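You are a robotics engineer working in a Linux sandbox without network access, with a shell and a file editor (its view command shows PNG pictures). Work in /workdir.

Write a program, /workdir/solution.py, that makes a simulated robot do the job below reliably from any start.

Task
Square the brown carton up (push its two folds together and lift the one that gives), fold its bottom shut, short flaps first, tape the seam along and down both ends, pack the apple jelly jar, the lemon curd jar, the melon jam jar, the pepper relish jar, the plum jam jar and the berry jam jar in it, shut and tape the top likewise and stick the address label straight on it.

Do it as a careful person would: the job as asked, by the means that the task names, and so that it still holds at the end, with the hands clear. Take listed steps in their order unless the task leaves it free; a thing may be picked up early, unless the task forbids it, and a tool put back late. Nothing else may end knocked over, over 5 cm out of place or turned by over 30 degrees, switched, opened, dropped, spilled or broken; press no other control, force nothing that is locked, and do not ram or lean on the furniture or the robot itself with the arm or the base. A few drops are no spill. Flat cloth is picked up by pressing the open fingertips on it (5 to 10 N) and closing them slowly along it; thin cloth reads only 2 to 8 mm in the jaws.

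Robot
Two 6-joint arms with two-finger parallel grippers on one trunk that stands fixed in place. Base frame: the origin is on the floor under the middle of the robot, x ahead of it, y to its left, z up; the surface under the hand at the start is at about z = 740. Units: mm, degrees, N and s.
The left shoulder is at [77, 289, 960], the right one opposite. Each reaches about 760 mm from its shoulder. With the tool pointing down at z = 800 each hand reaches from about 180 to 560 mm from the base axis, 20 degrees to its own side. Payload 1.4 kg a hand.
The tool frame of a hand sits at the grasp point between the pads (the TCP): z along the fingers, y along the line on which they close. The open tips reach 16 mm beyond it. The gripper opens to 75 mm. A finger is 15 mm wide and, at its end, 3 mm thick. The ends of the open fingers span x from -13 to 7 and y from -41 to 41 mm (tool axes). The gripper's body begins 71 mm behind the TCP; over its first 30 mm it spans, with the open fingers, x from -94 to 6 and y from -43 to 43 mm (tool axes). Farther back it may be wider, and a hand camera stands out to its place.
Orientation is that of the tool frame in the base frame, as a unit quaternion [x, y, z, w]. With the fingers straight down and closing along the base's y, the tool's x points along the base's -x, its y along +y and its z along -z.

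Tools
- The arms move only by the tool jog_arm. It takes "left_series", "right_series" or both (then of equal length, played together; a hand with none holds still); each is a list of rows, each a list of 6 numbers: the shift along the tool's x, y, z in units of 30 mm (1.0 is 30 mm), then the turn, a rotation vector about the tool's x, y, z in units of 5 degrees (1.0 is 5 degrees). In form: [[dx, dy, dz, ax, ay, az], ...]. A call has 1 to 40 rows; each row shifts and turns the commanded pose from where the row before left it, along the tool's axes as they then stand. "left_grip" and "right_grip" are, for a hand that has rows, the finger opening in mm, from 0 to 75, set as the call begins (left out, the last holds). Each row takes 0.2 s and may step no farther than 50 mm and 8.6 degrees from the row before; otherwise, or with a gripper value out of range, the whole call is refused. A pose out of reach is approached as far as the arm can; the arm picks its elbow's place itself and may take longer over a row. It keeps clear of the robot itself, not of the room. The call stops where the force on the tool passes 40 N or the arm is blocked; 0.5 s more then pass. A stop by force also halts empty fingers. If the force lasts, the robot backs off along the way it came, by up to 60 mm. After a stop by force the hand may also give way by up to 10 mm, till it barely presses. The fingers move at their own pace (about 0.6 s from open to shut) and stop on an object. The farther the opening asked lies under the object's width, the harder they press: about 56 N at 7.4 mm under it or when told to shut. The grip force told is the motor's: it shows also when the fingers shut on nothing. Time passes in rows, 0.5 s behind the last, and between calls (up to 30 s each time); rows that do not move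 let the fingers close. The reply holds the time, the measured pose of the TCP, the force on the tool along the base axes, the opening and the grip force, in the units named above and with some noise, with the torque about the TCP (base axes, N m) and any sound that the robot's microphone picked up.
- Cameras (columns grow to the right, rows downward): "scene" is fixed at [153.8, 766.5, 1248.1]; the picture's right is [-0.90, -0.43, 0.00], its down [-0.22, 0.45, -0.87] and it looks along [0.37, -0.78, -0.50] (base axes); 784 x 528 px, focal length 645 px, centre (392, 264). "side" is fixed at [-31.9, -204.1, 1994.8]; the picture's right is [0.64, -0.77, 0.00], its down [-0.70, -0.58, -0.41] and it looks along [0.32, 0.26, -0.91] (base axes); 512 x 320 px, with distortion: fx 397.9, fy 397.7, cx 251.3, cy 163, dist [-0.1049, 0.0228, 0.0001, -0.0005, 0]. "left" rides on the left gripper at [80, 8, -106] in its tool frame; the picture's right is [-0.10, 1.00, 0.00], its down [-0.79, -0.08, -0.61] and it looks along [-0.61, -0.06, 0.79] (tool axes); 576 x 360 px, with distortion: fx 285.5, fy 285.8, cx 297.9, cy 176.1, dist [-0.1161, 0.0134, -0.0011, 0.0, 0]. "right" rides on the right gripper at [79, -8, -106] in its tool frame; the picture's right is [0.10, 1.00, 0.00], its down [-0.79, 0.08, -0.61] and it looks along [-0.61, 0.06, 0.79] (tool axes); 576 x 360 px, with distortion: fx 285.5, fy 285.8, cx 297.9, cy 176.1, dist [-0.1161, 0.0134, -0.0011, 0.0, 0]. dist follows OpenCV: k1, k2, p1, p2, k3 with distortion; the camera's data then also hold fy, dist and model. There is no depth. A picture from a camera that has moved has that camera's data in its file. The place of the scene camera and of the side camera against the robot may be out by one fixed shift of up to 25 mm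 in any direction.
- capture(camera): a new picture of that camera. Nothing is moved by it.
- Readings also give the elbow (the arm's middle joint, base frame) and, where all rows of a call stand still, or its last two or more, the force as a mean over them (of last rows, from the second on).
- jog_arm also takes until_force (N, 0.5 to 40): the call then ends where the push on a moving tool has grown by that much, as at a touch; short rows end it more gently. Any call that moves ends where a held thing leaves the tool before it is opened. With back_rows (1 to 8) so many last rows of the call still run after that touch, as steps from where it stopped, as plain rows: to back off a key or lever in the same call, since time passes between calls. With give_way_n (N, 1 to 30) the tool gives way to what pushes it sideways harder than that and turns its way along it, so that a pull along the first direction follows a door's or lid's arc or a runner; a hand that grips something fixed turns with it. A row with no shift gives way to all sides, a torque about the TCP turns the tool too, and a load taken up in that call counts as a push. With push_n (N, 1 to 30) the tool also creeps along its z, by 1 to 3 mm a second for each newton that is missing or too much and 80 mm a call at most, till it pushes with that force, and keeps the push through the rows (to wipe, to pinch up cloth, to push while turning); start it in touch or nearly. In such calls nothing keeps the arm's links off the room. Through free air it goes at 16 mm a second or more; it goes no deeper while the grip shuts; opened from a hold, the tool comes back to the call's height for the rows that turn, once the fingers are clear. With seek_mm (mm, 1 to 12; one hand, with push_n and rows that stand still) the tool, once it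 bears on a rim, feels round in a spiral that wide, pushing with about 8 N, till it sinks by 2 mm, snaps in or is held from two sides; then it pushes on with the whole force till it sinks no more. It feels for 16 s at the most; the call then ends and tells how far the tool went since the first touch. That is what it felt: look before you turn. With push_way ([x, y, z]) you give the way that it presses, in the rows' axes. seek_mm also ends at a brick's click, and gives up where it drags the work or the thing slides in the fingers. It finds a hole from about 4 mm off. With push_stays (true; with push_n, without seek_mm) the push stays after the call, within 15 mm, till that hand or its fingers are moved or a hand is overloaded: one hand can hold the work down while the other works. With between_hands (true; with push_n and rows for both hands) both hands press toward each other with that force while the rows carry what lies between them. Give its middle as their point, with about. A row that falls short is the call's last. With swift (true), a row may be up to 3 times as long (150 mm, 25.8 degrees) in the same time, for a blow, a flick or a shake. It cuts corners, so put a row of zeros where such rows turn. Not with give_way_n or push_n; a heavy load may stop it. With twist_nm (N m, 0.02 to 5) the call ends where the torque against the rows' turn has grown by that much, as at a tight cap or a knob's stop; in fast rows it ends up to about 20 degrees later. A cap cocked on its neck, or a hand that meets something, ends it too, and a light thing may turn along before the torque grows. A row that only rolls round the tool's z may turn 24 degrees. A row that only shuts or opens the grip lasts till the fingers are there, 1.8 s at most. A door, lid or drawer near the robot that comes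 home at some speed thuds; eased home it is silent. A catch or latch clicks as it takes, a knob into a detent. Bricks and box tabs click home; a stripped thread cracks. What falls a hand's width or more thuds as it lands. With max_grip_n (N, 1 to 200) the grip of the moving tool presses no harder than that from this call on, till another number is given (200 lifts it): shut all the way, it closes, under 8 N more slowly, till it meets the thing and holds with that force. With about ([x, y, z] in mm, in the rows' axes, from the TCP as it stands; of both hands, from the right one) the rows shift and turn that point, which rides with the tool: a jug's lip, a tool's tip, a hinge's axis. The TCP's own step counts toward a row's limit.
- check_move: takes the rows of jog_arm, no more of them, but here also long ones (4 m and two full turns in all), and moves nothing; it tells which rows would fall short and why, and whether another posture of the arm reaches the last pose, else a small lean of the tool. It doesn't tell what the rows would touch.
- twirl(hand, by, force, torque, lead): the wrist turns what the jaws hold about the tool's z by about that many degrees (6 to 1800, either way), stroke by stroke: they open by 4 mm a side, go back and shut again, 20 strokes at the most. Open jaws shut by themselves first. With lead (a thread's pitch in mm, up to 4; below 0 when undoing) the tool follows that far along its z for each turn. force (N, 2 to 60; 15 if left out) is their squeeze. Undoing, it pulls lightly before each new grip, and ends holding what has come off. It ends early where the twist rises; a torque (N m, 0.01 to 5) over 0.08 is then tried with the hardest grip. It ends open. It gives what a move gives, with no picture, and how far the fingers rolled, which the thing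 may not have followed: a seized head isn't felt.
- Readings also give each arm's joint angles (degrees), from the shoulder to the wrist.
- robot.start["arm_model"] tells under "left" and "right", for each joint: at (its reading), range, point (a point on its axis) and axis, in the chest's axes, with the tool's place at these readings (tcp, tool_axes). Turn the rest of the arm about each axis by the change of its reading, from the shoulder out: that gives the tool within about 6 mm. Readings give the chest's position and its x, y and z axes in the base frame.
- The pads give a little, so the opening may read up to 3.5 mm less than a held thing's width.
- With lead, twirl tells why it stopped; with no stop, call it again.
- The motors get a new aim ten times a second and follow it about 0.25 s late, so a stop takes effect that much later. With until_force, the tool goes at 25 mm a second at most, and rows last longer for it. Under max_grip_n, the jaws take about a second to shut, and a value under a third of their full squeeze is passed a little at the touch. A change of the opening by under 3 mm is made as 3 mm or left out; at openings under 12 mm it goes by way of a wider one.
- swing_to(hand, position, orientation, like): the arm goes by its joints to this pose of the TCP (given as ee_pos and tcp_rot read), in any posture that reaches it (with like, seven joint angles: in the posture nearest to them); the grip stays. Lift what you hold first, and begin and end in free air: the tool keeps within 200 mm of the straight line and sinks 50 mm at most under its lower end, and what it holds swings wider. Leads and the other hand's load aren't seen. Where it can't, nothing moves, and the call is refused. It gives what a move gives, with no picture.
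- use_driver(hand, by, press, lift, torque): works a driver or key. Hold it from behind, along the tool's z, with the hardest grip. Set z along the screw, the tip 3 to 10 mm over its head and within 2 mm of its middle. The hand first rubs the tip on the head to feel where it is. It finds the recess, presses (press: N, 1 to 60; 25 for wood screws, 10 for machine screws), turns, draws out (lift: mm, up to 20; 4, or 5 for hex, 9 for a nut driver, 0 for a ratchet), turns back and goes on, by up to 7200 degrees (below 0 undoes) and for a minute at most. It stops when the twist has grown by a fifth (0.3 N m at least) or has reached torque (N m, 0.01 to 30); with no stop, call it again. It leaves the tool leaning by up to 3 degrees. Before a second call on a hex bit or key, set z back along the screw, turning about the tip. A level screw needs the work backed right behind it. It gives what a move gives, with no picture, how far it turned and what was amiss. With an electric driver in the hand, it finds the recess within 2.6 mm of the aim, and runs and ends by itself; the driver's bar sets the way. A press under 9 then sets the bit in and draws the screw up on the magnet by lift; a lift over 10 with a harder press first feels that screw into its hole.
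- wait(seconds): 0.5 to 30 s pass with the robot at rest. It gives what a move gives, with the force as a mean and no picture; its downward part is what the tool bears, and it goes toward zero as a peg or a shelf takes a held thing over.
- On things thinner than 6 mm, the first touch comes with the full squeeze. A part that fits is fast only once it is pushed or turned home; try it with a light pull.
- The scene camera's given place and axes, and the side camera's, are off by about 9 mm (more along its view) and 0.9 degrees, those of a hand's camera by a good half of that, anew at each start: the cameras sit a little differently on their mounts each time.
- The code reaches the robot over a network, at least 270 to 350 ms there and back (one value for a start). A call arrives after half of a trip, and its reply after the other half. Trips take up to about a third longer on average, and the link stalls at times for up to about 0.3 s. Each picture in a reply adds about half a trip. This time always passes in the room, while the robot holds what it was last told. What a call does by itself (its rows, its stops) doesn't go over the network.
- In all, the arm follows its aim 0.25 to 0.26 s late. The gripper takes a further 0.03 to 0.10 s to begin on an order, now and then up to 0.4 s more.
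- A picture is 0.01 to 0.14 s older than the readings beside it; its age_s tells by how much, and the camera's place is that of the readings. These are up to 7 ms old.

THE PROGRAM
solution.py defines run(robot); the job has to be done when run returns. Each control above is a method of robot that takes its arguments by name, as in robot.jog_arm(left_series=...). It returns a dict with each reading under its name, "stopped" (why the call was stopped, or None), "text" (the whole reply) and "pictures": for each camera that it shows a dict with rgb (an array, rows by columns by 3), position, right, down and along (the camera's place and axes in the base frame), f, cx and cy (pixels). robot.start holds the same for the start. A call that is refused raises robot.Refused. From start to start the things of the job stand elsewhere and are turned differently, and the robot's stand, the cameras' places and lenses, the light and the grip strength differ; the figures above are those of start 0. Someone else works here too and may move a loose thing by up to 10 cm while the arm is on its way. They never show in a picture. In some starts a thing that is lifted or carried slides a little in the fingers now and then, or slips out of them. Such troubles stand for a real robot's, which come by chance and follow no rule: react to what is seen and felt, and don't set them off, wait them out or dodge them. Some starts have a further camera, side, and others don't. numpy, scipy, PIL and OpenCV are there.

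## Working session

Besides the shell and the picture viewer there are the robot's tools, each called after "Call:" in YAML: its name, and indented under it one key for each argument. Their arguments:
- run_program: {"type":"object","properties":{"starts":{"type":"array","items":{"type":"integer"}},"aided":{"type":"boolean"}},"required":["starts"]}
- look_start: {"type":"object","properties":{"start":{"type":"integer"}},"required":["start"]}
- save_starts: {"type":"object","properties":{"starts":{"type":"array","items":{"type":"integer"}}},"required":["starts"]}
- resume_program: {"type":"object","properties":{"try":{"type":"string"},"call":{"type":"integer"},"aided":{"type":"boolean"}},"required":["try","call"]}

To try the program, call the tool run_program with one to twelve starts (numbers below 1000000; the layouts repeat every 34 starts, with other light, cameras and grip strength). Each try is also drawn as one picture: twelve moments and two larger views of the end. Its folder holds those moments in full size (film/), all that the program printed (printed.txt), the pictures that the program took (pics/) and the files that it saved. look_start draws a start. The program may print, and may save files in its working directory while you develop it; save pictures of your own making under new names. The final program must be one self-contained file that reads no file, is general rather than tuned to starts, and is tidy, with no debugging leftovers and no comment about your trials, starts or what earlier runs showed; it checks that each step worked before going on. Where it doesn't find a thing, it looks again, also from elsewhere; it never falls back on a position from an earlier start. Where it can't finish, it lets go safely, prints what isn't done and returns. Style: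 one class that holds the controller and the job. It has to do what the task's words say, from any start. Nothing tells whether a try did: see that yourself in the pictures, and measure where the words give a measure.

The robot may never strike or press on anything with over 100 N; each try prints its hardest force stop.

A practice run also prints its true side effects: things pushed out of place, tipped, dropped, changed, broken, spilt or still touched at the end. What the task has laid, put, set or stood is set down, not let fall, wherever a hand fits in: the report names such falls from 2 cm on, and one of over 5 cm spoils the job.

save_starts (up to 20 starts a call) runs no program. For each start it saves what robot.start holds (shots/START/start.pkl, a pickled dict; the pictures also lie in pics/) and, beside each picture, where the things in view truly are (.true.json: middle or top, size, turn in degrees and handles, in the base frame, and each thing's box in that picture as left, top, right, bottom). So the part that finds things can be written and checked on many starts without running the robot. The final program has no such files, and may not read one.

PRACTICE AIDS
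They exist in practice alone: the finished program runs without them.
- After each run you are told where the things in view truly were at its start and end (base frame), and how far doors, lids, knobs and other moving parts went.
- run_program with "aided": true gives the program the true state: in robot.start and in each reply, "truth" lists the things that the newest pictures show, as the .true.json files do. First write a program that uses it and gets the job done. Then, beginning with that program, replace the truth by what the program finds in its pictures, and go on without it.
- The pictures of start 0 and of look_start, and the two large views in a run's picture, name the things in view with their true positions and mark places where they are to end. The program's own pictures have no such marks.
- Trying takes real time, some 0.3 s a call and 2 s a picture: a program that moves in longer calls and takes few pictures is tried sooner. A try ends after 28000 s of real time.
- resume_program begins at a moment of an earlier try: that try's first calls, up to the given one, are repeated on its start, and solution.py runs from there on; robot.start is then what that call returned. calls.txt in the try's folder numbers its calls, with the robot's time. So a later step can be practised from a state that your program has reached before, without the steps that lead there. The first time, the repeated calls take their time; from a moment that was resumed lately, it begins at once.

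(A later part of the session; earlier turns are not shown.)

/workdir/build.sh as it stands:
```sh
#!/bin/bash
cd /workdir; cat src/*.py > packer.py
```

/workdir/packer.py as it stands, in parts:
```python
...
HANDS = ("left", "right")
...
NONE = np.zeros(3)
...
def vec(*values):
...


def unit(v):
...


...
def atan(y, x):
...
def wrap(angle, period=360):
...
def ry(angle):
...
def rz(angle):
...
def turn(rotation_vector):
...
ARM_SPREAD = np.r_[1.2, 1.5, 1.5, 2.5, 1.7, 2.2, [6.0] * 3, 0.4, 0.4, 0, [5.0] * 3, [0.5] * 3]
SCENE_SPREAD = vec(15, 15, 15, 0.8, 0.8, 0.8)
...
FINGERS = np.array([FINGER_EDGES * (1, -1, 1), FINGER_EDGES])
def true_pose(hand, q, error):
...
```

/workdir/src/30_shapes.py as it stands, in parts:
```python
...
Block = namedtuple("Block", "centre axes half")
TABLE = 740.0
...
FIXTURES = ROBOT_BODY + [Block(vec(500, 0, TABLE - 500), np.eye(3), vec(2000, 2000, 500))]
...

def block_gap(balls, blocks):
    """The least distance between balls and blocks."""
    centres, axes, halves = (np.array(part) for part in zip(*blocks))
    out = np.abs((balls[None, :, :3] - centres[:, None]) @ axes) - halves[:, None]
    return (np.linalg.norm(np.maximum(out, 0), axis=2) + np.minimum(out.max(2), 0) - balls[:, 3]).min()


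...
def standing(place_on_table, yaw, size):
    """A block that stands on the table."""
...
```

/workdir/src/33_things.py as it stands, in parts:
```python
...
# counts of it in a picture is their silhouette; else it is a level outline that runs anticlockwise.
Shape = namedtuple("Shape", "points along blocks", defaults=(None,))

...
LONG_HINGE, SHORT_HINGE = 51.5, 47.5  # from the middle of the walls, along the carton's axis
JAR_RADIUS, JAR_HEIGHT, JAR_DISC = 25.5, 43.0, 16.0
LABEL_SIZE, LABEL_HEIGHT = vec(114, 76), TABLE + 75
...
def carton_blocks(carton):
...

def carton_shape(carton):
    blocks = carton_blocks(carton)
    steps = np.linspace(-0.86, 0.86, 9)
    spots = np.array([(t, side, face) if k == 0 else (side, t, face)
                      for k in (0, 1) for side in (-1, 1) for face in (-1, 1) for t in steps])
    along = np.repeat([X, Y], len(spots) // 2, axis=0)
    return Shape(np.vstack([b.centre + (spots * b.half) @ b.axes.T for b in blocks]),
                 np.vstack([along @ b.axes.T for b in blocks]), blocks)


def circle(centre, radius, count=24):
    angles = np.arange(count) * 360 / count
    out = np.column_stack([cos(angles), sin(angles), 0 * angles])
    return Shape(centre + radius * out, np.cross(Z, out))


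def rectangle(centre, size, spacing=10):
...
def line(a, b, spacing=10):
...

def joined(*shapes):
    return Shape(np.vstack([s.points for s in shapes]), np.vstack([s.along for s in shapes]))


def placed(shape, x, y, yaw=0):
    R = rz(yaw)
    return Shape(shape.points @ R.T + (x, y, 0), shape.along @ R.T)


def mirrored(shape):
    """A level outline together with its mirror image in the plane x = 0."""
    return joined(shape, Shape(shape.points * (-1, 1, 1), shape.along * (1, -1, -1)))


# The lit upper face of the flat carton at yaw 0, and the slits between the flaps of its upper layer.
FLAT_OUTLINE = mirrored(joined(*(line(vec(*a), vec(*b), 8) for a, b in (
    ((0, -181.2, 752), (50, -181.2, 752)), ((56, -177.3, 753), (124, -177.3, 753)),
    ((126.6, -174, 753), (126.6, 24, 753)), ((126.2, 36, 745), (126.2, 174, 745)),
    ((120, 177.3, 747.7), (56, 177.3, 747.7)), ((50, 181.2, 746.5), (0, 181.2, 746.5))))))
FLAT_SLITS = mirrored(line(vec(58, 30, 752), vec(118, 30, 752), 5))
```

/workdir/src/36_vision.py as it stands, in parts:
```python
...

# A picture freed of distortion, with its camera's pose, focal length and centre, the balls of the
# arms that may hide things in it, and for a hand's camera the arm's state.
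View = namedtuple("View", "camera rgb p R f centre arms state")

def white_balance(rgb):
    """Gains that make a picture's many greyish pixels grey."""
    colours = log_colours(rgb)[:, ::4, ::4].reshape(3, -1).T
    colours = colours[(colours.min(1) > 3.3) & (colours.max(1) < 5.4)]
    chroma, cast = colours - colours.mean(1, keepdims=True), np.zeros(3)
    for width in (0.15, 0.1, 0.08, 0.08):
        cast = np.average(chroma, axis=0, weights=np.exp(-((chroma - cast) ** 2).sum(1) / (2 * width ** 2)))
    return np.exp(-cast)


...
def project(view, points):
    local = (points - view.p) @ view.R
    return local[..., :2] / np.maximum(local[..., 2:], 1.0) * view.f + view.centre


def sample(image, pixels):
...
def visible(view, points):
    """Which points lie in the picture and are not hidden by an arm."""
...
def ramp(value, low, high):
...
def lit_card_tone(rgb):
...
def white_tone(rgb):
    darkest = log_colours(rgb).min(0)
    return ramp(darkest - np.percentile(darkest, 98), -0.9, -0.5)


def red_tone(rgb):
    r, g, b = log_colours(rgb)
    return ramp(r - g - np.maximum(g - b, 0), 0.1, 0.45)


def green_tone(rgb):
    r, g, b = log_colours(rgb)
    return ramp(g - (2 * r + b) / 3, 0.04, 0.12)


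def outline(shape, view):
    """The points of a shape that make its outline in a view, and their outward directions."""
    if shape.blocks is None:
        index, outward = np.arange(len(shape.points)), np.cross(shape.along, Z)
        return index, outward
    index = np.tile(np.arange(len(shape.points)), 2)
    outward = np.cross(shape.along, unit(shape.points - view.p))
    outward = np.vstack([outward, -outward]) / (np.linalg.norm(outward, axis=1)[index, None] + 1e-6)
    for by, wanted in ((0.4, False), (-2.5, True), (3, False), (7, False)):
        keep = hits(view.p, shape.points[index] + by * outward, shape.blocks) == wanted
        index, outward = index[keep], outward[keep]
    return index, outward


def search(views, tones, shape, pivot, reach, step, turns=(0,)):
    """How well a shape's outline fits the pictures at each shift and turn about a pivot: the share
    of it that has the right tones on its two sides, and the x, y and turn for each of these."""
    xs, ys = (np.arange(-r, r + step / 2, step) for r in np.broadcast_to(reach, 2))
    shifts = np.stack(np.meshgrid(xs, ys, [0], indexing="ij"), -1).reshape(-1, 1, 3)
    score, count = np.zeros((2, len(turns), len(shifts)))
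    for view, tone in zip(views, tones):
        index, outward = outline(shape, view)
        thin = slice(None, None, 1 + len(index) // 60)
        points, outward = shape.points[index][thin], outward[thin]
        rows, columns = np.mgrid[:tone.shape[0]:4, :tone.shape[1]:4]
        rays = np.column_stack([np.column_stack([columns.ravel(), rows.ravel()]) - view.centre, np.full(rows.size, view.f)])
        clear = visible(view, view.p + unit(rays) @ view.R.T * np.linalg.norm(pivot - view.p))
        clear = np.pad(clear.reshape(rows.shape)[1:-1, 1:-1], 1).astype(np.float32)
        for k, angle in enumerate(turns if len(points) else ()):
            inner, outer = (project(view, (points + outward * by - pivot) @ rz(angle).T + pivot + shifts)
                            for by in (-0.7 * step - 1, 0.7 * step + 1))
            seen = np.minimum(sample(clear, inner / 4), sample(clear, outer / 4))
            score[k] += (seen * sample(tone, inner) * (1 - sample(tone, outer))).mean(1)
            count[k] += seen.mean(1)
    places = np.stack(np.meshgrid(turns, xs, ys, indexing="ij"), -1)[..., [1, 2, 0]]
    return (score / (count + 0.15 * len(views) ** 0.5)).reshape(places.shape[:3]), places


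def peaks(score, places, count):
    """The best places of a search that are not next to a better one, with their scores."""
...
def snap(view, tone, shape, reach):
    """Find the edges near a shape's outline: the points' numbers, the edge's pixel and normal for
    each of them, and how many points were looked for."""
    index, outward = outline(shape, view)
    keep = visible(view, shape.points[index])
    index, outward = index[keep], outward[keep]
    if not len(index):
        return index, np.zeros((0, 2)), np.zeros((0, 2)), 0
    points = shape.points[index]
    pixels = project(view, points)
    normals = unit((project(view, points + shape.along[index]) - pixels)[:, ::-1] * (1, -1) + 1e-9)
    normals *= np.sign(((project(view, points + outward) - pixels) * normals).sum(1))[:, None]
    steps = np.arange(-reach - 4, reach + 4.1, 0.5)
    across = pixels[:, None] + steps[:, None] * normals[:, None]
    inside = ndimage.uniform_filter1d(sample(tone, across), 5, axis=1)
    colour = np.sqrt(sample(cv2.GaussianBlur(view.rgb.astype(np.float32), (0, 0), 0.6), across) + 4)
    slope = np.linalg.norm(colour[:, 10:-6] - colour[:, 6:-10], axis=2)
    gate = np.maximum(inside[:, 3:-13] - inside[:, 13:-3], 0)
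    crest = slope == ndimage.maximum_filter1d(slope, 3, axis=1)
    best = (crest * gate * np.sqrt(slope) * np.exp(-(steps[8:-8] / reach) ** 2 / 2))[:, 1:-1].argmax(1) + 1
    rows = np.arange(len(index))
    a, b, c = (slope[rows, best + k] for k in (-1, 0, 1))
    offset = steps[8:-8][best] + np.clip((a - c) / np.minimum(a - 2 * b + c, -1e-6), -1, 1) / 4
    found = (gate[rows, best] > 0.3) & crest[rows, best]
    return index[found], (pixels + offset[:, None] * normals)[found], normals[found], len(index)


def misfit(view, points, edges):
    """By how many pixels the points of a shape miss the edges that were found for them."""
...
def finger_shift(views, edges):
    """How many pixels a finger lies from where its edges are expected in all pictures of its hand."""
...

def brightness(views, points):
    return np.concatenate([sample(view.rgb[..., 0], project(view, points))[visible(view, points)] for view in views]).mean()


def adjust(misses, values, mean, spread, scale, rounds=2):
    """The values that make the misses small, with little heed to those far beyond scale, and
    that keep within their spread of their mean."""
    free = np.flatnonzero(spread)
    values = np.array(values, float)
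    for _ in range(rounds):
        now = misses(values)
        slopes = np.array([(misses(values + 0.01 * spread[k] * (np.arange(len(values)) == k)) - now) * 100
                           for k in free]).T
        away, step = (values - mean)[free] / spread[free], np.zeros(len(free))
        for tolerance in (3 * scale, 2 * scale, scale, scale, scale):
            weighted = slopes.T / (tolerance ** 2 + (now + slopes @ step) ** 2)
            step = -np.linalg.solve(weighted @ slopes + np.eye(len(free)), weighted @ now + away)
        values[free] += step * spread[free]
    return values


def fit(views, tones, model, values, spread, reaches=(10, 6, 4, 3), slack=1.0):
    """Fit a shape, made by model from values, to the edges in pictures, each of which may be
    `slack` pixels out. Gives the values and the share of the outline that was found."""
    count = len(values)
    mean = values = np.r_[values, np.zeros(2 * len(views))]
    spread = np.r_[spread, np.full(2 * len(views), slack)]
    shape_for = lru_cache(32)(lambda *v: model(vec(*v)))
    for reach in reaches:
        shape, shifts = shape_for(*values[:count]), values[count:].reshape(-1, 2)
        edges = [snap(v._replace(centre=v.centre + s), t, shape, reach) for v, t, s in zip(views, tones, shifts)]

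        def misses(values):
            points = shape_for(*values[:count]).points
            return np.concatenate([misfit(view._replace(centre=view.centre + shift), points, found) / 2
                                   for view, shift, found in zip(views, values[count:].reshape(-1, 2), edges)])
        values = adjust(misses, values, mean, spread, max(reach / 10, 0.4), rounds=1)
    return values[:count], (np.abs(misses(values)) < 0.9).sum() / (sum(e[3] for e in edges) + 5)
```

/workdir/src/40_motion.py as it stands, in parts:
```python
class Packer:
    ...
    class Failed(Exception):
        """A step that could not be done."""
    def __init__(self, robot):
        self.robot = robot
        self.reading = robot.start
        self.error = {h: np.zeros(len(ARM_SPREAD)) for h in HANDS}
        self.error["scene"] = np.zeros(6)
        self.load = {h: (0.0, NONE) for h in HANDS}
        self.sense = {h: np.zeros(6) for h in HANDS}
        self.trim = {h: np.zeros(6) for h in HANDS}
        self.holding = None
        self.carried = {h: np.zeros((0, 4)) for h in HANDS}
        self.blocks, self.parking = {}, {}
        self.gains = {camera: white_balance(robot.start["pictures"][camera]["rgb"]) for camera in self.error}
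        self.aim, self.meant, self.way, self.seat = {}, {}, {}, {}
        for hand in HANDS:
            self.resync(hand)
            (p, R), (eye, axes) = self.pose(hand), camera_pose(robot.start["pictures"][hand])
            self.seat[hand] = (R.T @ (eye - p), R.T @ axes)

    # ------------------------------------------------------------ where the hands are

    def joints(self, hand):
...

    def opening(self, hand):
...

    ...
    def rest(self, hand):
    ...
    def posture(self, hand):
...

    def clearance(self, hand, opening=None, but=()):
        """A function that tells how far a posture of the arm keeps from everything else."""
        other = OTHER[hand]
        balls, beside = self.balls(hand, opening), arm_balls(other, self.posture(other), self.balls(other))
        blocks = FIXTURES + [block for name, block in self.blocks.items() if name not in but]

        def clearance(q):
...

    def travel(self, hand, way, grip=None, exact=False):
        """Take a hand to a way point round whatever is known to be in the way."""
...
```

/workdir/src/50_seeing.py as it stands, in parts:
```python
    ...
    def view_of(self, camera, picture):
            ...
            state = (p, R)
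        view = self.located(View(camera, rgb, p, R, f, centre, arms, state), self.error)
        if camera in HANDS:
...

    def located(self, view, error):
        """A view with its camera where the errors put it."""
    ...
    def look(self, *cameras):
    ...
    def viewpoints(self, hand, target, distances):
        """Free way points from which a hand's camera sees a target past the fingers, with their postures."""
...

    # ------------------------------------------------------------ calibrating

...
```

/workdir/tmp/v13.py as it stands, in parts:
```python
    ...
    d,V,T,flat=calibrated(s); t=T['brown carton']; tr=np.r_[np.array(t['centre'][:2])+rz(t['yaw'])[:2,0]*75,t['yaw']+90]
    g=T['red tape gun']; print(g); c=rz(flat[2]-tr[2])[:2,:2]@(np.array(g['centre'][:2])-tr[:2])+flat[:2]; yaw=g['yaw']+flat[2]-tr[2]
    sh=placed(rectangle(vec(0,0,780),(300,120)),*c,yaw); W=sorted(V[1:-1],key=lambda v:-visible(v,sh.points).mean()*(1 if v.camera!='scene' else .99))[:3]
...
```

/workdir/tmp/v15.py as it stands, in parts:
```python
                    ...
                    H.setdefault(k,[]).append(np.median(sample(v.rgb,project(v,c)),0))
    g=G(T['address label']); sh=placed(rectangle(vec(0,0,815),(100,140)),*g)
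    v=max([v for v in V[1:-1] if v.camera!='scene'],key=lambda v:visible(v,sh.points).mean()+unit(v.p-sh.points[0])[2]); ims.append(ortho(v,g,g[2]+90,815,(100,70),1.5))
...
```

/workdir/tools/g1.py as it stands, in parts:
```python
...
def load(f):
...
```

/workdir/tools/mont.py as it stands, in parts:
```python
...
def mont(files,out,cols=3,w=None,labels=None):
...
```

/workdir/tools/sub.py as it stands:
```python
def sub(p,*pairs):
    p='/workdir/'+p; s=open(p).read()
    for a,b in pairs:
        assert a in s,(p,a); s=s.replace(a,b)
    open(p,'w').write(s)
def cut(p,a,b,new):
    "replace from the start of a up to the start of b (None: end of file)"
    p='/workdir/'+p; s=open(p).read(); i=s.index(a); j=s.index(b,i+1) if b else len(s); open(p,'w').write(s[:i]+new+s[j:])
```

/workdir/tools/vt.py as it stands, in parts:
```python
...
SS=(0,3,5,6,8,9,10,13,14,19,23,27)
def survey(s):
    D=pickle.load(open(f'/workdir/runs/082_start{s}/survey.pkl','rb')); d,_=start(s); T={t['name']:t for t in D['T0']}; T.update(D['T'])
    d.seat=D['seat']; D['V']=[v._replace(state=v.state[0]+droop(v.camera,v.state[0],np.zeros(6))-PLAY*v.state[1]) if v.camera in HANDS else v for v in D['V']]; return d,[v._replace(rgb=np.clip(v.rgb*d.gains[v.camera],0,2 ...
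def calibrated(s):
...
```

View /workdir/tmp/m.png

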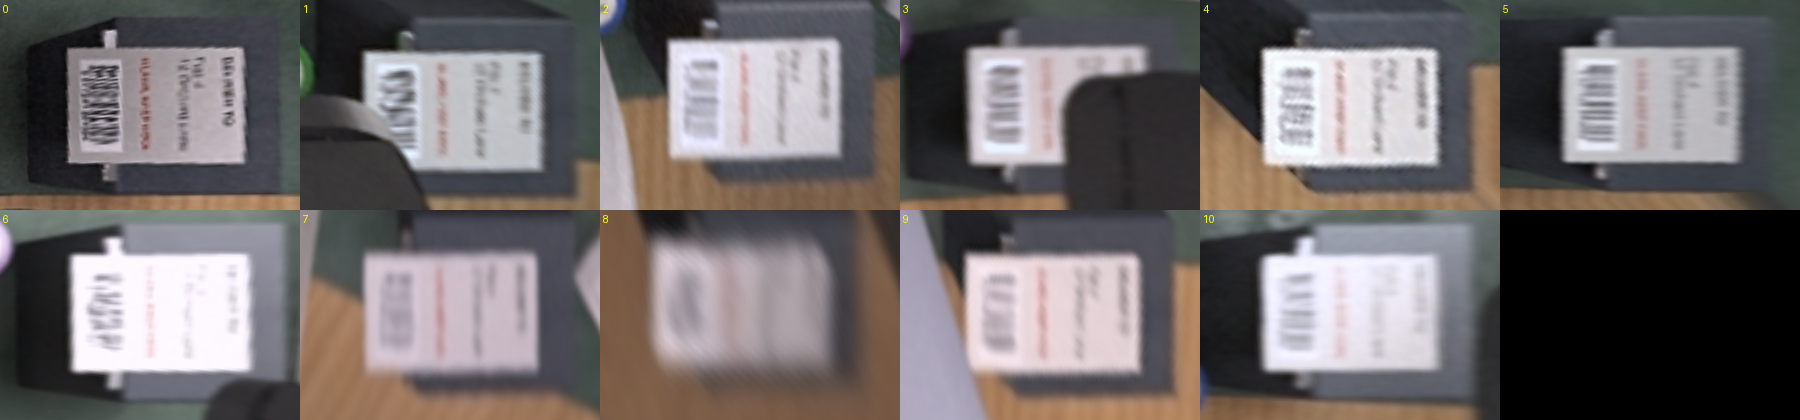

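```bash
cd /workdir; python - <<'E'
import sys; sys.path.insert(0,'tools')
from sub import *
sub('src/33_things.py',('"points along blocks", defaults=(None,))','"points along blocks", defaults=((),))'))
cut('src/33_things.py','def carton_shape','def circle','''def block_shape(blocks, spacing=18):
    """Blocks with points along their edges, but for the short ones."""
    edges = [line(*(b.centre + b.axes @ (b.half * np.roll((end, u, v), k)) for end in (-1, 1)), spacing)
             for b in blocks for k in range(3) if b.half[k] > 5 for u in (-1, 1) for v in (-1, 1)]
    return joined(*edges)._replace(blocks=tuple(blocks))


def drum(centre, radius, half_height, count=3):
    """Blocks that make up an upright cylinder."""
    half = vec(radius, radius * np.tan(np.pi / 2 / count), half_height)
    return tuple(Block(centre, rz(k * 180 / count), half) for k in range(count))


''')
cut('src/33_things.py','def joined','def mirrored','''def joined(*shapes):
    points, along, blocks = zip(*shapes)
    return Shape(np.vstack(points), np.vstack(along), sum(blocks, ()))


def placed_blocks(blocks, p, R):
    return tuple(Block(p + R @ b.centre, R @ b.axes, b.half) for b in blocks)


def posed(shape, p, R):
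    return Shape(p + shape.points @ R.T, shape.along @ R.T, placed_blocks(shape.blocks, p, R))


def placed(shape, x, y, yaw=0):
    return posed(shape, vec(x, y, 0), rz(yaw))


''')
sub('src/36_vision.py',("if shape.blocks is None:","if not shape.blocks:"),
('''    return ramp(darkest - np.percentile(darkest, 98), -0.9, -0.5)''','''    return ramp(darkest - ndimage.maximum_filter(darkest, 31), -0.42, -0.22) * ramp(darkest, 4.2, 4.6)'''),
("ramp(r - g - np.maximum(g - b, 0), 0.1, 0.45)","ramp(r - g - np.maximum(g - b, 0), 0.08, 0.3)"))
open('src/38_kinds.py','w').write('''

# A kind of thing at x = y = yaw = 0: what is looked for in pictures, the tone inside that, and the
# blocks that the arms keep clear of.
Kind = namedtuple("Kind", "shape tone solid")

JAR_HUES = {"apple jelly": 112, "lemon curd": 48, "melon jam": 21, "pepper relish": 1, "plum jam": 277, "berry jam": 225}
JAR = Kind(circle(Z * JAR_TOP, 16), pale_tone, drum(Z * (TABLE + JAR_TOP) / 2, 24.5, (JAR_TOP - TABLE) / 2))
GUN_MIDDLE = TABLE + 29
HANDLE = Block(vec(-92, -17, GUN_MIDDLE), np.eye(3), vec(59, 11, 20))
HUB = vec(33, 8, TABLE + 54.5)
KINDS = {
    **dict.fromkeys(JAR_HUES, JAR),
    "flat": Kind(FLAT_OUTLINE, lit_card_tone, (standing((0, 0), 0, (253, 363, 13)),)),
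    "gun": Kind(joined(block_shape([HANDLE], 10), circle(HUB, 36)._replace(blocks=drum(HUB, 36, 0.05, 12))), red_tone,
                (HANDLE, standing((33, 8), 0, (105, 105, 58)), standing((112, -28), -42, (100, 50, 58)))),
    "label": Kind(rectangle(Z * LABEL_HEIGHT, LABEL_SIZE), white_tone,
                  (standing((26, 0), 0, (120, 120, 75)), Block(Z * LABEL_HEIGHT, np.eye(3), vec(57, 38, 1)))),
    "leaflet": Kind(line(vec(0, -210, TABLE), vec(0, 210, TABLE)), green_tone,
                    (Block(vec(68, 0, TABLE + 133), ry(27), vec(6, 220, 155)), standing((120, 0), 0, (200, 440, 30)))),
    "table edge": Kind(line(vec(0, 280, TABLE), vec(0, -120, TABLE)), green_tone, ()),
    "clutter": Kind(None, None, (standing((500, 100), 0, (660, 1200, 95)), standing((800, 100), 0, (320, 1200, 290)))),
}
''')
sub('src/33_things.py',("JAR_RADIUS, JAR_HEIGHT, JAR_DISC = 25.5, 43.0, 16.0","JAR_TOP = TABLE + 43"))
sub('src/40_motion.py',("self.blocks, self.parking = {}, {}",'self.places, self.carton, self.parking = {"clutter": NONE}, None, {}'),
('''    def clearance(self''','''    def obstacles(self, but=()):
        blocks = list(FIXTURES)
        for name, (x, y, yaw) in self.places.items():
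            if name not in but:
                blocks += placed_blocks(KINDS[name].solid, vec(x, y, 0), rz(yaw))
        return blocks + (carton_blocks(self.carton) if self.carton and "carton" not in but else [])

    def clearance(self'''),
("        blocks = FIXTURES + [block for name, block in self.blocks.items() if name not in but]\n","        blocks = stacked(self.obstacles(but))\n"))
sub('src/30_shapes.py',('''def block_gap(balls, blocks):
    """The least distance between balls and blocks."""
    centres, axes, halves = (np.array(part) for part in zip(*blocks))
''','''def stacked(blocks):
    return [np.array(part) for part in zip(*blocks)]


def block_gap(balls, stack):
    """The least distance between balls and stacked blocks."""
    centres, axes, halves = stack
'''),('''    centres, axes, halves = (np.array(part) for part in zip(*blocks))
    start''','''    centres, axes, halves = stacked(blocks)
    start'''))
cut('src/50_seeing.py','    # ------------------------------------------------------------ calibrating',None,'''    def inspect(self, hand, target, distance=330, rank=0):
        """A picture of a target, from above if that can be had; rank picks other viewpoints."""
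        now = self.posture(hand)
        sight = self.seat[hand][1][:, 2]
        ways = sorted(self.viewpoints(hand, target, (distance, 1.25 * distance, 1.6 * distance)), key=lambda w:
                      np.linalg.norm(w[1] - now) / 2 + 150 * (w[0].R @ sight)[2] + np.linalg.norm(w[0].p - target) / 3)
        if not ways:
            return []
        self.travel(hand, ways[rank * 7 % len(ways)][0])
        self.rest(hand)
        return self.look(hand)

    # ------------------------------------------------------------ finding things

    def candidates(self, name, views, near, reach, step, turns=(0,), count=1):
        """The likeliest places (x, y, yaw) of a thing around a place, each with its score."""
        shape, tone, _ = KINDS[name]
        found = peaks(*search(views, [tone(view.rgb) for view in views], placed(shape, *near),
                              vec(*near[:2], TABLE + 40), reach, step, turns), count)
        return [(near + change, score) for change, score in found]

    def refined(self, name, views, rough):
        """A thing's place fitted to its edges, and the share of them that was found."""
        shape, tone, _ = KINDS[name]
        return fit(views, [tone(view.rgb) for view in views], lambda v: placed(shape, *v), rough,
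                   (10, 10, 0 if name in JAR_HUES else 5), (6, 4, 3), slack=1.5)

    def find(self, name, views, near, reach, turns=(0,), step=6):
        """Look for a thing in pictures and note its place; False if it is not there."""
        for rough, score in self.candidates(name, views, near, reach, step, turns):
            where, share = self.refined(name, views, rough)
            if score > 0.3 and share > 0.3:
                self.places[name] = where
                return True
        return False

    def find_jars(self, views, near, reach):
        """Look for jars, told apart by their lids, and note their places; gives the names of those seen."""
        seen = {}
        for rough, score in self.candidates("apple jelly", views, vec(*near[:2], 0), reach, 4, count=9):
            where, share = self.refined("apple jelly", views, rough)
            lid = colours_at(views, circle(vec(*where[:2], JAR_TOP), 20.5).points)
            if score > 0.3 and share > 0.3 and len(lid):
                hue, saturation, _ = cv2.cvtColor(np.float32(lid[None] / 255), cv2.COLOR_RGB2HSV)[0].T
                votes = {name: np.mean((abs(wrap(hue - own)) < 14) & (saturation > 0.15)) for name, own in JAR_HUES.items()}
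                name = max(votes, key=votes.get)
                if votes[name] > 0.5:
                    seen.setdefault(name, where)
        self.places.update(seen)
        return set(seen)

    # ------------------------------------------------------------ calibrating

    def flat_edges(self, view):
        """The flat carton's edges in a picture whose camera may be some degrees out."""
        tone, rough = lit_card_tone(view.rgb), self.places["flat"]
        start = [*self.candidates("flat", [view], rough, 70, 10, np.arange(-15, 16, 3)), (rough, 0)][0][0]

        def model(v):
            return posed(FLAT_OUTLINE._replace(points=FLAT_OUTLINE.points - Z * TABLE),
                         vec(v[0], v[1], TABLE + v[3]), turn((v[4], v[5], 0)) @ rz(v[2]))
        values, share = fit([view], [tone], model, np.r_[start, NONE], (25, 25, 4, 15, 3, 3), (16, 10, 6, 4, 3), 0)
        return [(view, {"flat": snap(view, tone, model(values), 3)})] if share > 0.5 else []

    def edges_in(self, views, names, reach):
        """For each view the edges near where these things are expected."""
        sightings = []
        for view in views:
            view = self.located(view, self.error)
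            tones = {tone: tone(view.rgb) for tone in {KINDS[name].tone for name in names}}
            sightings.append((view, {name: snap(view, tones[KINDS[name].tone],
                                                placed(KINDS[name].shape, *self.places[name]), reach) for name in names}))
        return sightings

    def bundle(self, sightings, tips):
        """Fit the errors of arms and cameras, and the things' places, to the edges and fingertips seen."""
        names = list(sightings[0][1])
        start = {**self.error, **{name: self.places[name] for name in names}}
        ends = np.cumsum([len(part) for part in start.values()])[:-1]

        def misses(values):
            trial = dict(zip(start, np.split(values, ends)))
            points = {name: KINDS[name].shape.points @ rz(trial[name][2]).T + (*trial[name][:2], 0) for name in names}
            out = []
            for view, edges in sightings:
                view = self.located(view, trial)
                out += [misfit(view, points[name], edges[name]) / 3 for name in names]
            for hand, (view, pixels) in tips.items():
                p, R = true_pose(hand, view.state, trial[hand])
                out += [(project(self.located(view, trial), p + FINGERS[:, 0, 1] @ R.T) - pixels).ravel() / 3] * 20
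            return np.concatenate(out)
        values = np.concatenate(list(start.values()))
        mean = np.concatenate([part * (name in names) for name, part in start.items()])
        spread = np.concatenate([ARM_SPREAD, ARM_SPREAD, SCENE_SPREAD] + [(90, 90, 20)] * len(names))
        for scale in (1.5, 0.5, 0.25):
            values = adjust(misses, values, mean, spread, scale, rounds=1)
        for name, part in zip(start, np.split(values, ends)):
            (self.places if name in names else self.error)[name] = part
        return np.mean(np.abs(misses(values)) < 0.5)

    def calibrate(self, views):
        """Find the arms' errors and the flat carton from the hands' pictures of it; gives the fingertips' pixels."""
        found = self.candidates("flat", views[::2], self.places["flat"], 120, 20, np.arange(-90, 90, 7.5))
        self.require(found, "the flat carton is not to be seen")
        self.places["flat"] = found[0][0]
        tips = {}
        for hand in HANDS:
            own = [view for view in views if view.camera == hand]
            expected = project(own[0]._replace(p=self.seat[hand][0], R=self.seat[hand][1]), FINGERS)
            tips[hand] = own[0], np.array([edges[0, 1] + finger_shift(own, edges) for edges in expected])
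        sightings = sum((self.flat_edges(view) for view in views), [])
        self.require(len(sightings) > len(views) / 2, "the flat carton's edges are not clear")
        self.bundle(sightings, tips)
        views, flat = [self.located(view, self.error) for view in views], self.places["flat"]
        self.places["flat"] = min((flat, flat + (0, 0, 180)),
                                  key=lambda turned: colours_at(views, placed(FLAT_SLITS, *turned).points).mean())
        self.require(self.bundle(self.edges_in(views, ["flat"], 6), tips) > 0.7, "the pictures of the carton disagree")
        return tips

    def align_scene(self, scene, names):
        """Shift the scene camera so that it sees things about where the hands found them."""
        scene = self.located(scene, self.error)
        results = [search([scene], [KINDS[name].tone(scene.rgb)], placed(KINDS[name].shape, *self.places[name]),
                          vec(*self.places[name][:2], TABLE), 72, 6) for name in names]
        total = sum(ndimage.maximum_filter(score, (1, 3, 3)) + score for score, _ in results)
        self.error["scene"][:2] -= results[0][1].reshape(-1, 3)[total.argmax(), :2]
''')
cut('src/36_vision.py','def brightness','def adjust','''def colours_at(views, points):
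    return np.vstack([sample(view.rgb, project(view, points))[visible(view, points)] for view in views])


''')
sub('src/40_motion.py',('''    # ------------------------------------------------------------ where the hands are''','''    def require(self, condition, otherwise):
        if not condition:
            raise self.Failed(otherwise)

    # ------------------------------------------------------------ where the hands are'''))
E
./build.sh; cat > tmp/v16.py <<'E'
import sys; sys.path.insert(0,'/workdir/tmp')
from v15 import *
for s in [int(a) for a in sys.argv[1:]] or SS:
    d,V,T=survey(s); t0=time.time(); W=V[4:-1]
    d.places['flat']=d.candidates('flat',V[:1],vec(450,130,0),(220,240),20,np.arange(-90,90,7.5))[0][0]
    tips=d.calibrate(W); W=[d.located(v,d.error) for v in V[1:3]+W]; t1=time.time()
    ok=[d.find('table edge',W,vec(260,0,0),(150,0)),d.find('leaflet',W,vec(d.places['table edge'][0]+490,130,0),(110,150),np.arange(-24,25,3),12),
        d.find('gun',W,vec(520,430,0),(200,160),np.arange(-40,41,8),12),d.find('label',W,vec(640,-150,0),(180,160),np.arange(-40,41,8),8)]
    J=d.find_jars(W,(500,-50),(320,300)); t2=time.time()
    names=['flat']+[k for k in('gun','label',*JAR_HUES) if k in d.places]
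    d.align_scene(V[3],names)
    for r in(7,3): sh=d.bundle(d.edges_in(W+[V[3]],names,r),tips)
    key={k:k+' jar' for k in JAR_HUES}; key.update(gun='red tape gun',label='address label')
    ks=[k for k in names if key.get(k) in T]; A=np.array([d.places[k][:2] for k in ks]); B=np.array([T[key[k]]['centre'][:2] for k in ks])
    a,b=A-A.mean(0),B-B.mean(0); an=atan((a[:,0]*b[:,1]-a[:,1]*b[:,0]).sum(),(a*b).sum()); E=a@rz(an)[:2,:2].T-b
    print(s,[int(o) for o in ok],len(J),round(sh,2),'edge',d.places['table edge'][0].round(),d.places.get('leaflet'),'err',np.linalg.norm(E,axis=1),'gun',*[np.r_[E[ks.index(k)],d.places[k][2]+an-T[key[k]]['yaw']-o] for k,o in(('gun',0),('label',90)) if k in ks],d.error['scene'],[round(x) for x in(t1-t0,t2-t1,time.time()-t2)],flush=True)
    pickle.dump((d.error,d.places),open(f'tmp/cal_{s}.pkl','wb'))
E
(python tmp/v16.py 0 3 5 6 8 9 > tmp/a.txt 2>&1 &  python tmp/v16.py 10 13 14 19 23 27 > tmp/b.txt 2>&1; wait); cat tmp/a.txt tmp/b.txt
```

```text
0 [1, 1, 1, 1] 6 0.78 edge 185.0 [652.8 184.    0.5] err [1.7 0.2 0.8 0.5 0.5 0.6 0.4 0.1] gun [ 0.4  1.7 -3.3] [ 0.2  0.  -0.1] [-10.9  -4.4  -2.5   0.5   0.6   0.9] [20, 33, 14]
3 [1, 1, 1, 1] 5 0.72 edge 299.0 [767.6 278.7 -15.1] err [0.3 0.5 0.2 0.7 0.5 0.4] gun [-0.2 -0.2  0. ] [-7.6  9.9  6.6  0.1 -0.7  0.1] [17, 32, 14]
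5 [1, 1, 1, 1] 5 0.74 edge 335.0 [902.9 170.9  -8.3] err [0.7 0.1 0.8 0.6 0.6 0.4] gun [-0.6  0.4 -0.2] [ 3.9 13.5  2.1  0.  -0.5  0.2] [15, 29, 11]
Traceback (most recent call last):
  File "/workdir/tmp/v16.py", line 7, in <module>
    ok=[d.find('table edge',W,vec(260,0,0),(150,0)),d.find('leaflet',W,vec(d.places['table edge'][0]+490,130,0),(110,150),np.arange(-24,25,3),12),
                                                                           ~~~~~~~~^^^^^^^^^^^^^^
KeyError: 'table edge'
Traceback (most recent call last):
  File "/workdir/tmp/v16.py", line 7, in <module>
    ok=[d.find('table edge',W,vec(260,0,0),(150,0)),d.find('leaflet',W,vec(d.places['table edge'][0]+490,130,0),(110,150),np.arange(-24,25,3),12),
                                                                           ~~~~~~~~^^^^^^^^^^^^^^
KeyError: 'table edge'
```

```bash
cd /workdir; python - <<'E'
import sys; sys.path.insert(0,'tools')
from sub import *
sub('src/36_vision.py',
('''# A picture freed of distortion, with its camera's pose, focal length and centre, the balls of the
# arms that may hide things in it, and for a hand's camera the arm's state.
View = namedtuple("View", "camera rgb p R f centre arms state")''','''# A picture freed of distortion, with its camera's pose, focal length and centre, the balls of the
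# arms that may hide things in it, what the camera's pose is reckoned from, and its tones so far.
View = namedtuple("View", "camera rgb p R f centre arms state tones")'''),
("def search(views, tones, shape","def search(views, tone, shape"),
("    for view, tone in zip(views, tones):\n        index, outward = outline(shape, view)\n","    for view in views:\n        index, outward = outline(shape, view)\n"),
("np.mgrid[:tone.shape[0]:4, :tone.shape[1]:4]","np.mgrid[:view.rgb.shape[0]:6, :view.rgb.shape[1]:6]"),
("sample(clear, inner / 4), sample(clear, outer / 4)","sample(clear, inner / 6), sample(clear, outer / 6)"),
("(seen * sample(tone, inner) * (1 - sample(tone, outer)))","(seen * tone_at(view, tone, inner) * (1 - tone_at(view, tone, outer)))"),
("sample(tone, across), 5","tone_at(view, tone, across), 5"),
('''    colour = np.sqrt(sample(cv2.GaussianBlur(view.rgb.astype(np.float32), (0, 0), 0.6), across) + 4)
''','''    colour = np.mean([sample(view.rgb, across + normals[:, None, ::-1] * (by, -by)) for by in (-1, 0, 1)], axis=0)
    colour = ndimage.gaussian_filter1d(np.sqrt(colour + 4), 1.2, axis=1)
'''),
("def fit(views, tones, model","def fit(views, tone, model"),
("snap(v._replace(centre=v.centre + s), t, shape, reach) for v, t, s in zip(views, tones, shifts)","snap(view._replace(centre=view.centre + shift), tone, shape, reach) for view, shift in zip(views, shifts)"),
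('''def outline(''','''def tone_at(view, tone, pixels):
    if tone not in view.tones:
        view.tones[tone] = np.uint8(tone(view.rgb) * 255)
    return sample(view.tones[tone], pixels) / np.float32(255)


def outline('''),
('''    local = (points - view.p) @ view.R
''','''    local = ((points - view.p).reshape(-1, 3) @ view.R).reshape(np.shape(points))
'''))
sub('src/50_seeing.py',("centre, arms, state), self.error","centre, arms, state, {}), self.error"),
("[tone(view.rgb) for view in views]","tone"),("tone, rough = lit_card_tone(view.rgb), self.places","tone, rough = lit_card_tone, self.places"),("fit([view], [tone]","fit([view], tone"),
("[KINDS[name].tone(scene.rgb)]","KINDS[name].tone"),
('''        return fit(views, tone, lambda v''','''        points = placed(shape, *rough).points
        views = sorted(views, key=lambda v: -visible(v, points).mean() * unit(v.p - points[0])[2] / np.linalg.norm(v.p - points[0]))
        return fit(views[:6], tone, lambda v'''))
cut('src/50_seeing.py','        sightings = []\n        for view in views:','    def bundle','''        shapes = {name: placed(KINDS[name].shape, *self.places[name]) for name in names}
        return [(view, {name: snap(self.located(view, self.error), KINDS[name].tone, shapes[name], reach)
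                        for name in names}) for view in views]

''')
sub('tools/vt.py',("def survey(s):\n    D=pickle.load(open(f'/workdir/runs/082_start{s}/survey.pkl','rb'))","def survey(s):\n    View.__new__.__defaults__=(None,); D=pickle.load(open(f'/workdir/runs/082_start{s}/survey.pkl','rb'))"),(".astype(np.uint8)) for v in D",".astype(np.uint8),tones={}) for v in D"))
E
./build.sh; python - <<'E'
import sys; sys.path.insert(0,'/workdir/tools')
from vt import *
ims=[]
for s in (6,10,19,27):
    d,V,T=survey(s)
    for k in (3,7,14): ims+=[V[k].rgb,(green_tone(V[k].rgb)*255).astype(np.uint8)]
mont(ims,'tmp/m.png',6,320)
E
```

```text
(no output)
```

View /workdir/tmp/m.png

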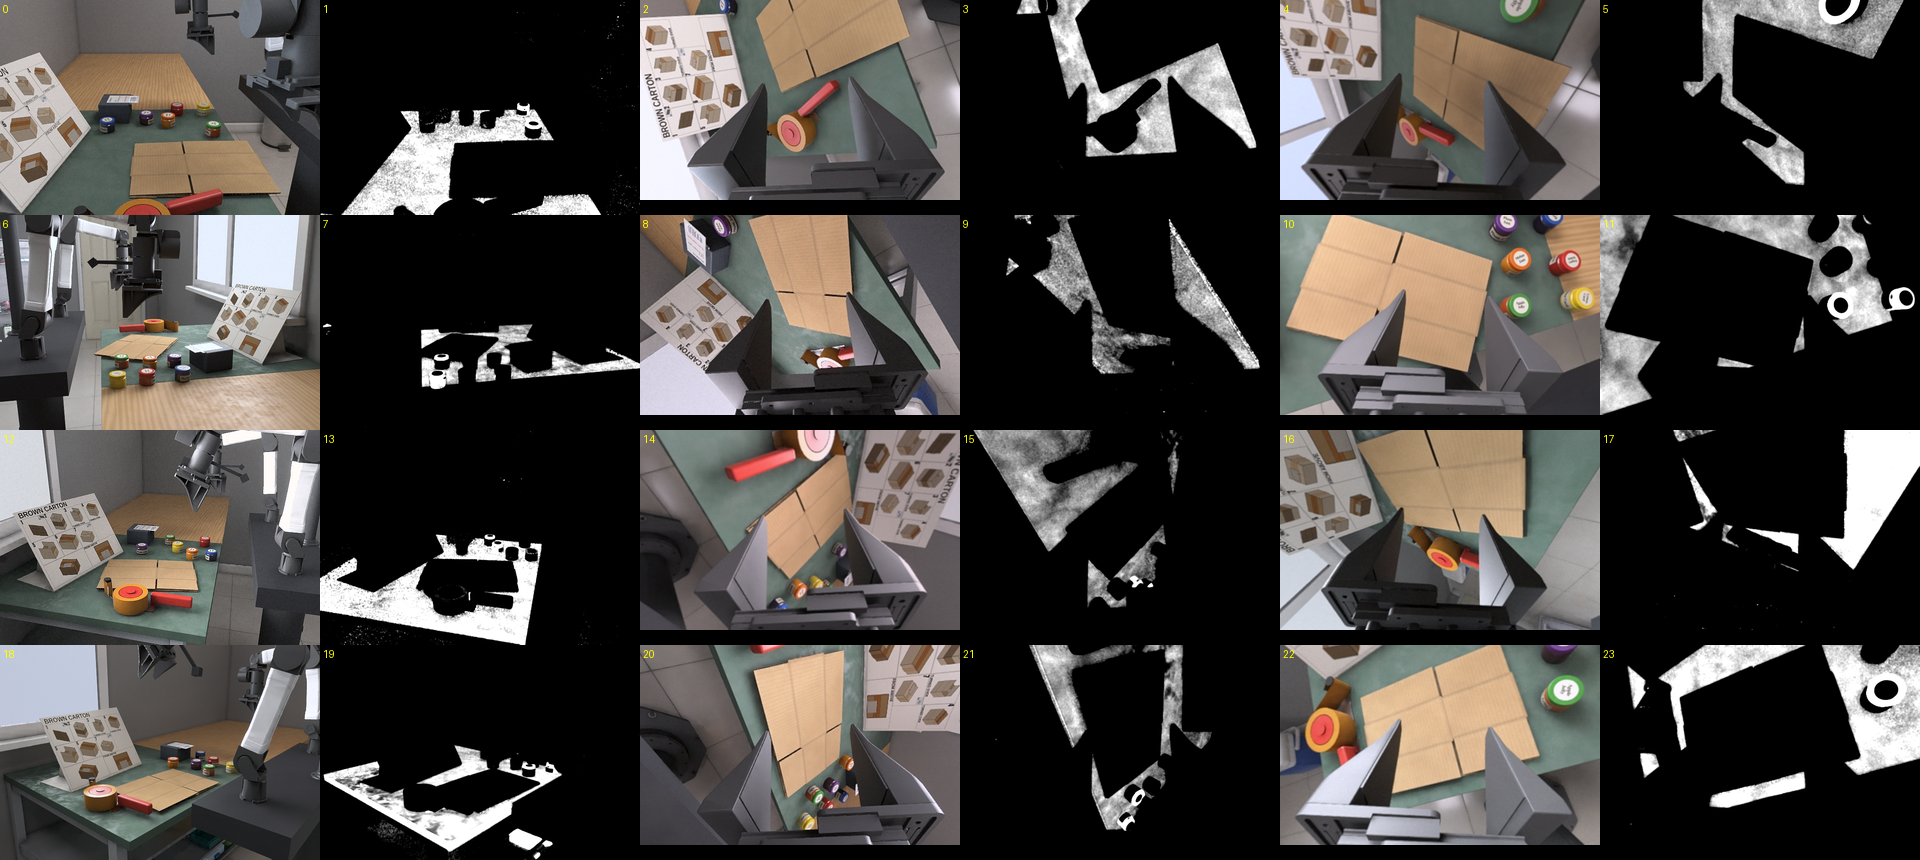

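```bash
cd /workdir; python - <<'E'
import sys; sys.path.insert(0,'tools')
from sub import *
sub('src/36_vision.py',("    return np.exp(-cast)\n","    return np.exp(-cast * (1, 0.4, 1))\n"),("/ 3, 0.04, 0.12)","/ 3, 0.04, 0.1)"))
sub('src/38_kinds.py',("line(vec(0, 280, TABLE), vec(0, -120, TABLE))","line(vec(0, 420, TABLE), vec(0, -180, TABLE))"))
sub('src/50_seeing.py',("if score > 0.3 and share > 0.3:\n                self.places[name] = where","self.note(name, score, share)\n            if score > 0.25 and share > 0.2:\n                self.places[name] = where"),
("            if score > 0.3 and share > 0.3 and len(lid):","            self.note('jar', score, share)\n            if score > 0.25 and share > 0.3 and len(lid):"))
sub('src/40_motion.py',("    def require(","    def note(self, *words):\n        pass\n\n    def require("))
sub('tmp/v16.py',("t0=time.time(); W","t0=time.time(); N=[]; d.note=lambda n,a,b:N.append(f'{n[0]}{a*100:.0f}/{b*100:.0f}'); W"),("    pickle.dump((d","    print('     ',*N)\n    pickle.dump((d"))
E
./build.sh; export OMP_NUM_THREADS=1 OPENBLAS_NUM_THREADS=1; (python tmp/v16.py 0 3 5 6 8 9 > tmp/a.txt 2>&1 &  python tmp/v16.py 10 13 14 19 23 27 > tmp/b.txt 2>&1; wait); cat tmp/a.txt tmp/b.txt
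```

```text
0 [1, 1, 1, 1] 6 0.78 edge 184.0 [655.1 184.1   0.8] err [1.8 0.2 0.8 0.5 0.5 0.6 0.4 0.1] gun [ 0.4  1.7 -3.3] [ 0.2  0.  -0. ] [-11.1  -4.1  -2.2   0.5   0.6   0.9] [14, 17, 9]
      t65/79 l68/68 g58/45 l72/88 j71/64 j62/71 j56/89 j44/61 j42/51 j38/42 j27/28 j26/37 j24/18
3 [1, 1, 1, 1] 6 0.71 edge 299.0 [769.4 278.3 -15.2] err [0.4 0.6 0.4 0.2 0.8 0.3 0.4] gun [-0.2 -0.3  0. ] [-8.5  9.3  5.8  0.1 -0.8  0.2] [13, 17, 8]
      t67/48 l83/84 g59/49 l66/85 j78/92 j65/73 j64/60 j34/60 j33/47 j30/54 j27/35 j25/31 j25/35
5 [1, 1, 1, 1] 5 0.74 edge 334.0 [902.  146.8  -8.3] err [0.7 0.2 0.9 0.7 0.6 0.4] gun [-0.5  0.4 -0.2] [ 3.3 11.4  4.5  0.2 -0.5  0.2] [15, 20, 9]
      t52/83 l59/70 g50/33 l72/88 j82/63 j59/68 j52/64 j48/67 j43/61 j25/7 j24/0 j24/1 j24/5
Traceback (most recent call last):
  File "/workdir/tmp/v16.py", line 7, in <module>
    ok=[d.find('table edge',W,vec(260,0,0),(150,0)),d.find('leaflet',W,vec(d.places['table edge'][0]+490,130,0),(110,150),np.arange(-24,25,3),12),
                                                                           ~~~~~~~~^^^^^^^^^^^^^^
KeyError: 'table edge'
10 [1, 1, 1, 1] 6 0.81 edge 231.0 [783.8 -19.4   7.8] err [2.2 1.4 0.6 0.7 0.5 0.4 0.8 0.7] gun [ 0.5 -2.1 -2.6] [ 0.1  1.3 -0.3] [-1.1 -7.7  6.2 -0.   0.3  0.9] [13, 18, 9]
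      t49/58 l59/67 g54/34 l66/83 j77/68 j76/88 j65/76 j45/48 j36/63 j33/47 j25/54 j25/3 j25/1
13 [1, 1, 1, 1] 5 0.79 edge 285.0 [816.1 123.   -8.4] err [1.7 1.8 0.2 0.8 0.2 0.1 0.6] gun [ 0.5 -1.6  1.8] [-1.   1.5  0.2] [ 4.6 13.3  7.1  0.2  0.2  0.8] [12, 18, 8]
      t37/62 l48/49 g85/59 l73/81 j85/67 j84/66 j60/62 j39/56 j33/60 j27/25 j25/28 j24/40 j24/0
14 [1, 1, 1, 1] 6 0.77 edge 297.0 [848.5  40.4   5.7] err [1.  1.2 0.3 0.6 1.1 0.4 0.3 0.4] gun [ 0.5 -0.8  0.4] [0.6 1.  0.4] [ 15.6 -15.2   3.9  -0.2   0.2  -0.1] [14, 19, 8]
      t52/75 l79/93 g85/55 l72/84 j81/91 j74/77 j60/70 j49/77 j31/43 j30/54 j25/5 j24/1 j24/5
19 [1, 1, 1, 1] 4 0.77 edge 285.0 [777.2 243.2 -12.5] err [2.6 4.6 0.7 1.4 0.9 1.9] gun [ 2.4 -1.   1.1] [-1.6  4.3  1. ] [-2.3 -6.3 11.6  0.3  0.4  0.2] [15, 17, 6]
      t75/82 l51/56 g87/50 l39/47 j73/64 j70/46 j48/65 j45/42 j29/42 j28/42 j28/30 j26/24 j24/0
23 [1, 1, 1, 1] 6 0.73 edge 240.0 [674.9 232.6   5. ] err [1.5 0.4 0.8 0.6 0.8 0.8 0.7 0.7] gun [ 0.8  1.3 -3.5] [-0.4  0.1 -0.2] [18.   2.   5.5 -0.6 -0.1  0.6] [12, 15, 7]
      t61/70 l64/61 g68/41 l65/77 j81/72 j72/57 j58/82 j56/54 j46/65 j43/66 j34/38 j31/36 j25/41
27 [1, 1, 1, 1] 6 0.85 edge 285.0 [705.  220.5   7.4] err [2.1 3.2 1.7 2.  1.3 1.  0.5 0.9] gun [ 1.9 -0.8  2.1] [-1.6  2.8  0.3] [-18.   -3.1   6.5  -0.1   0.5   0.3] [13, 13, 6]
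      t64/74 l76/75 g82/53 l40/48 j74/74 j61/75 j59/62 j53/70 j36/59 j30/35 j29/40 j27/37 j24/1
```

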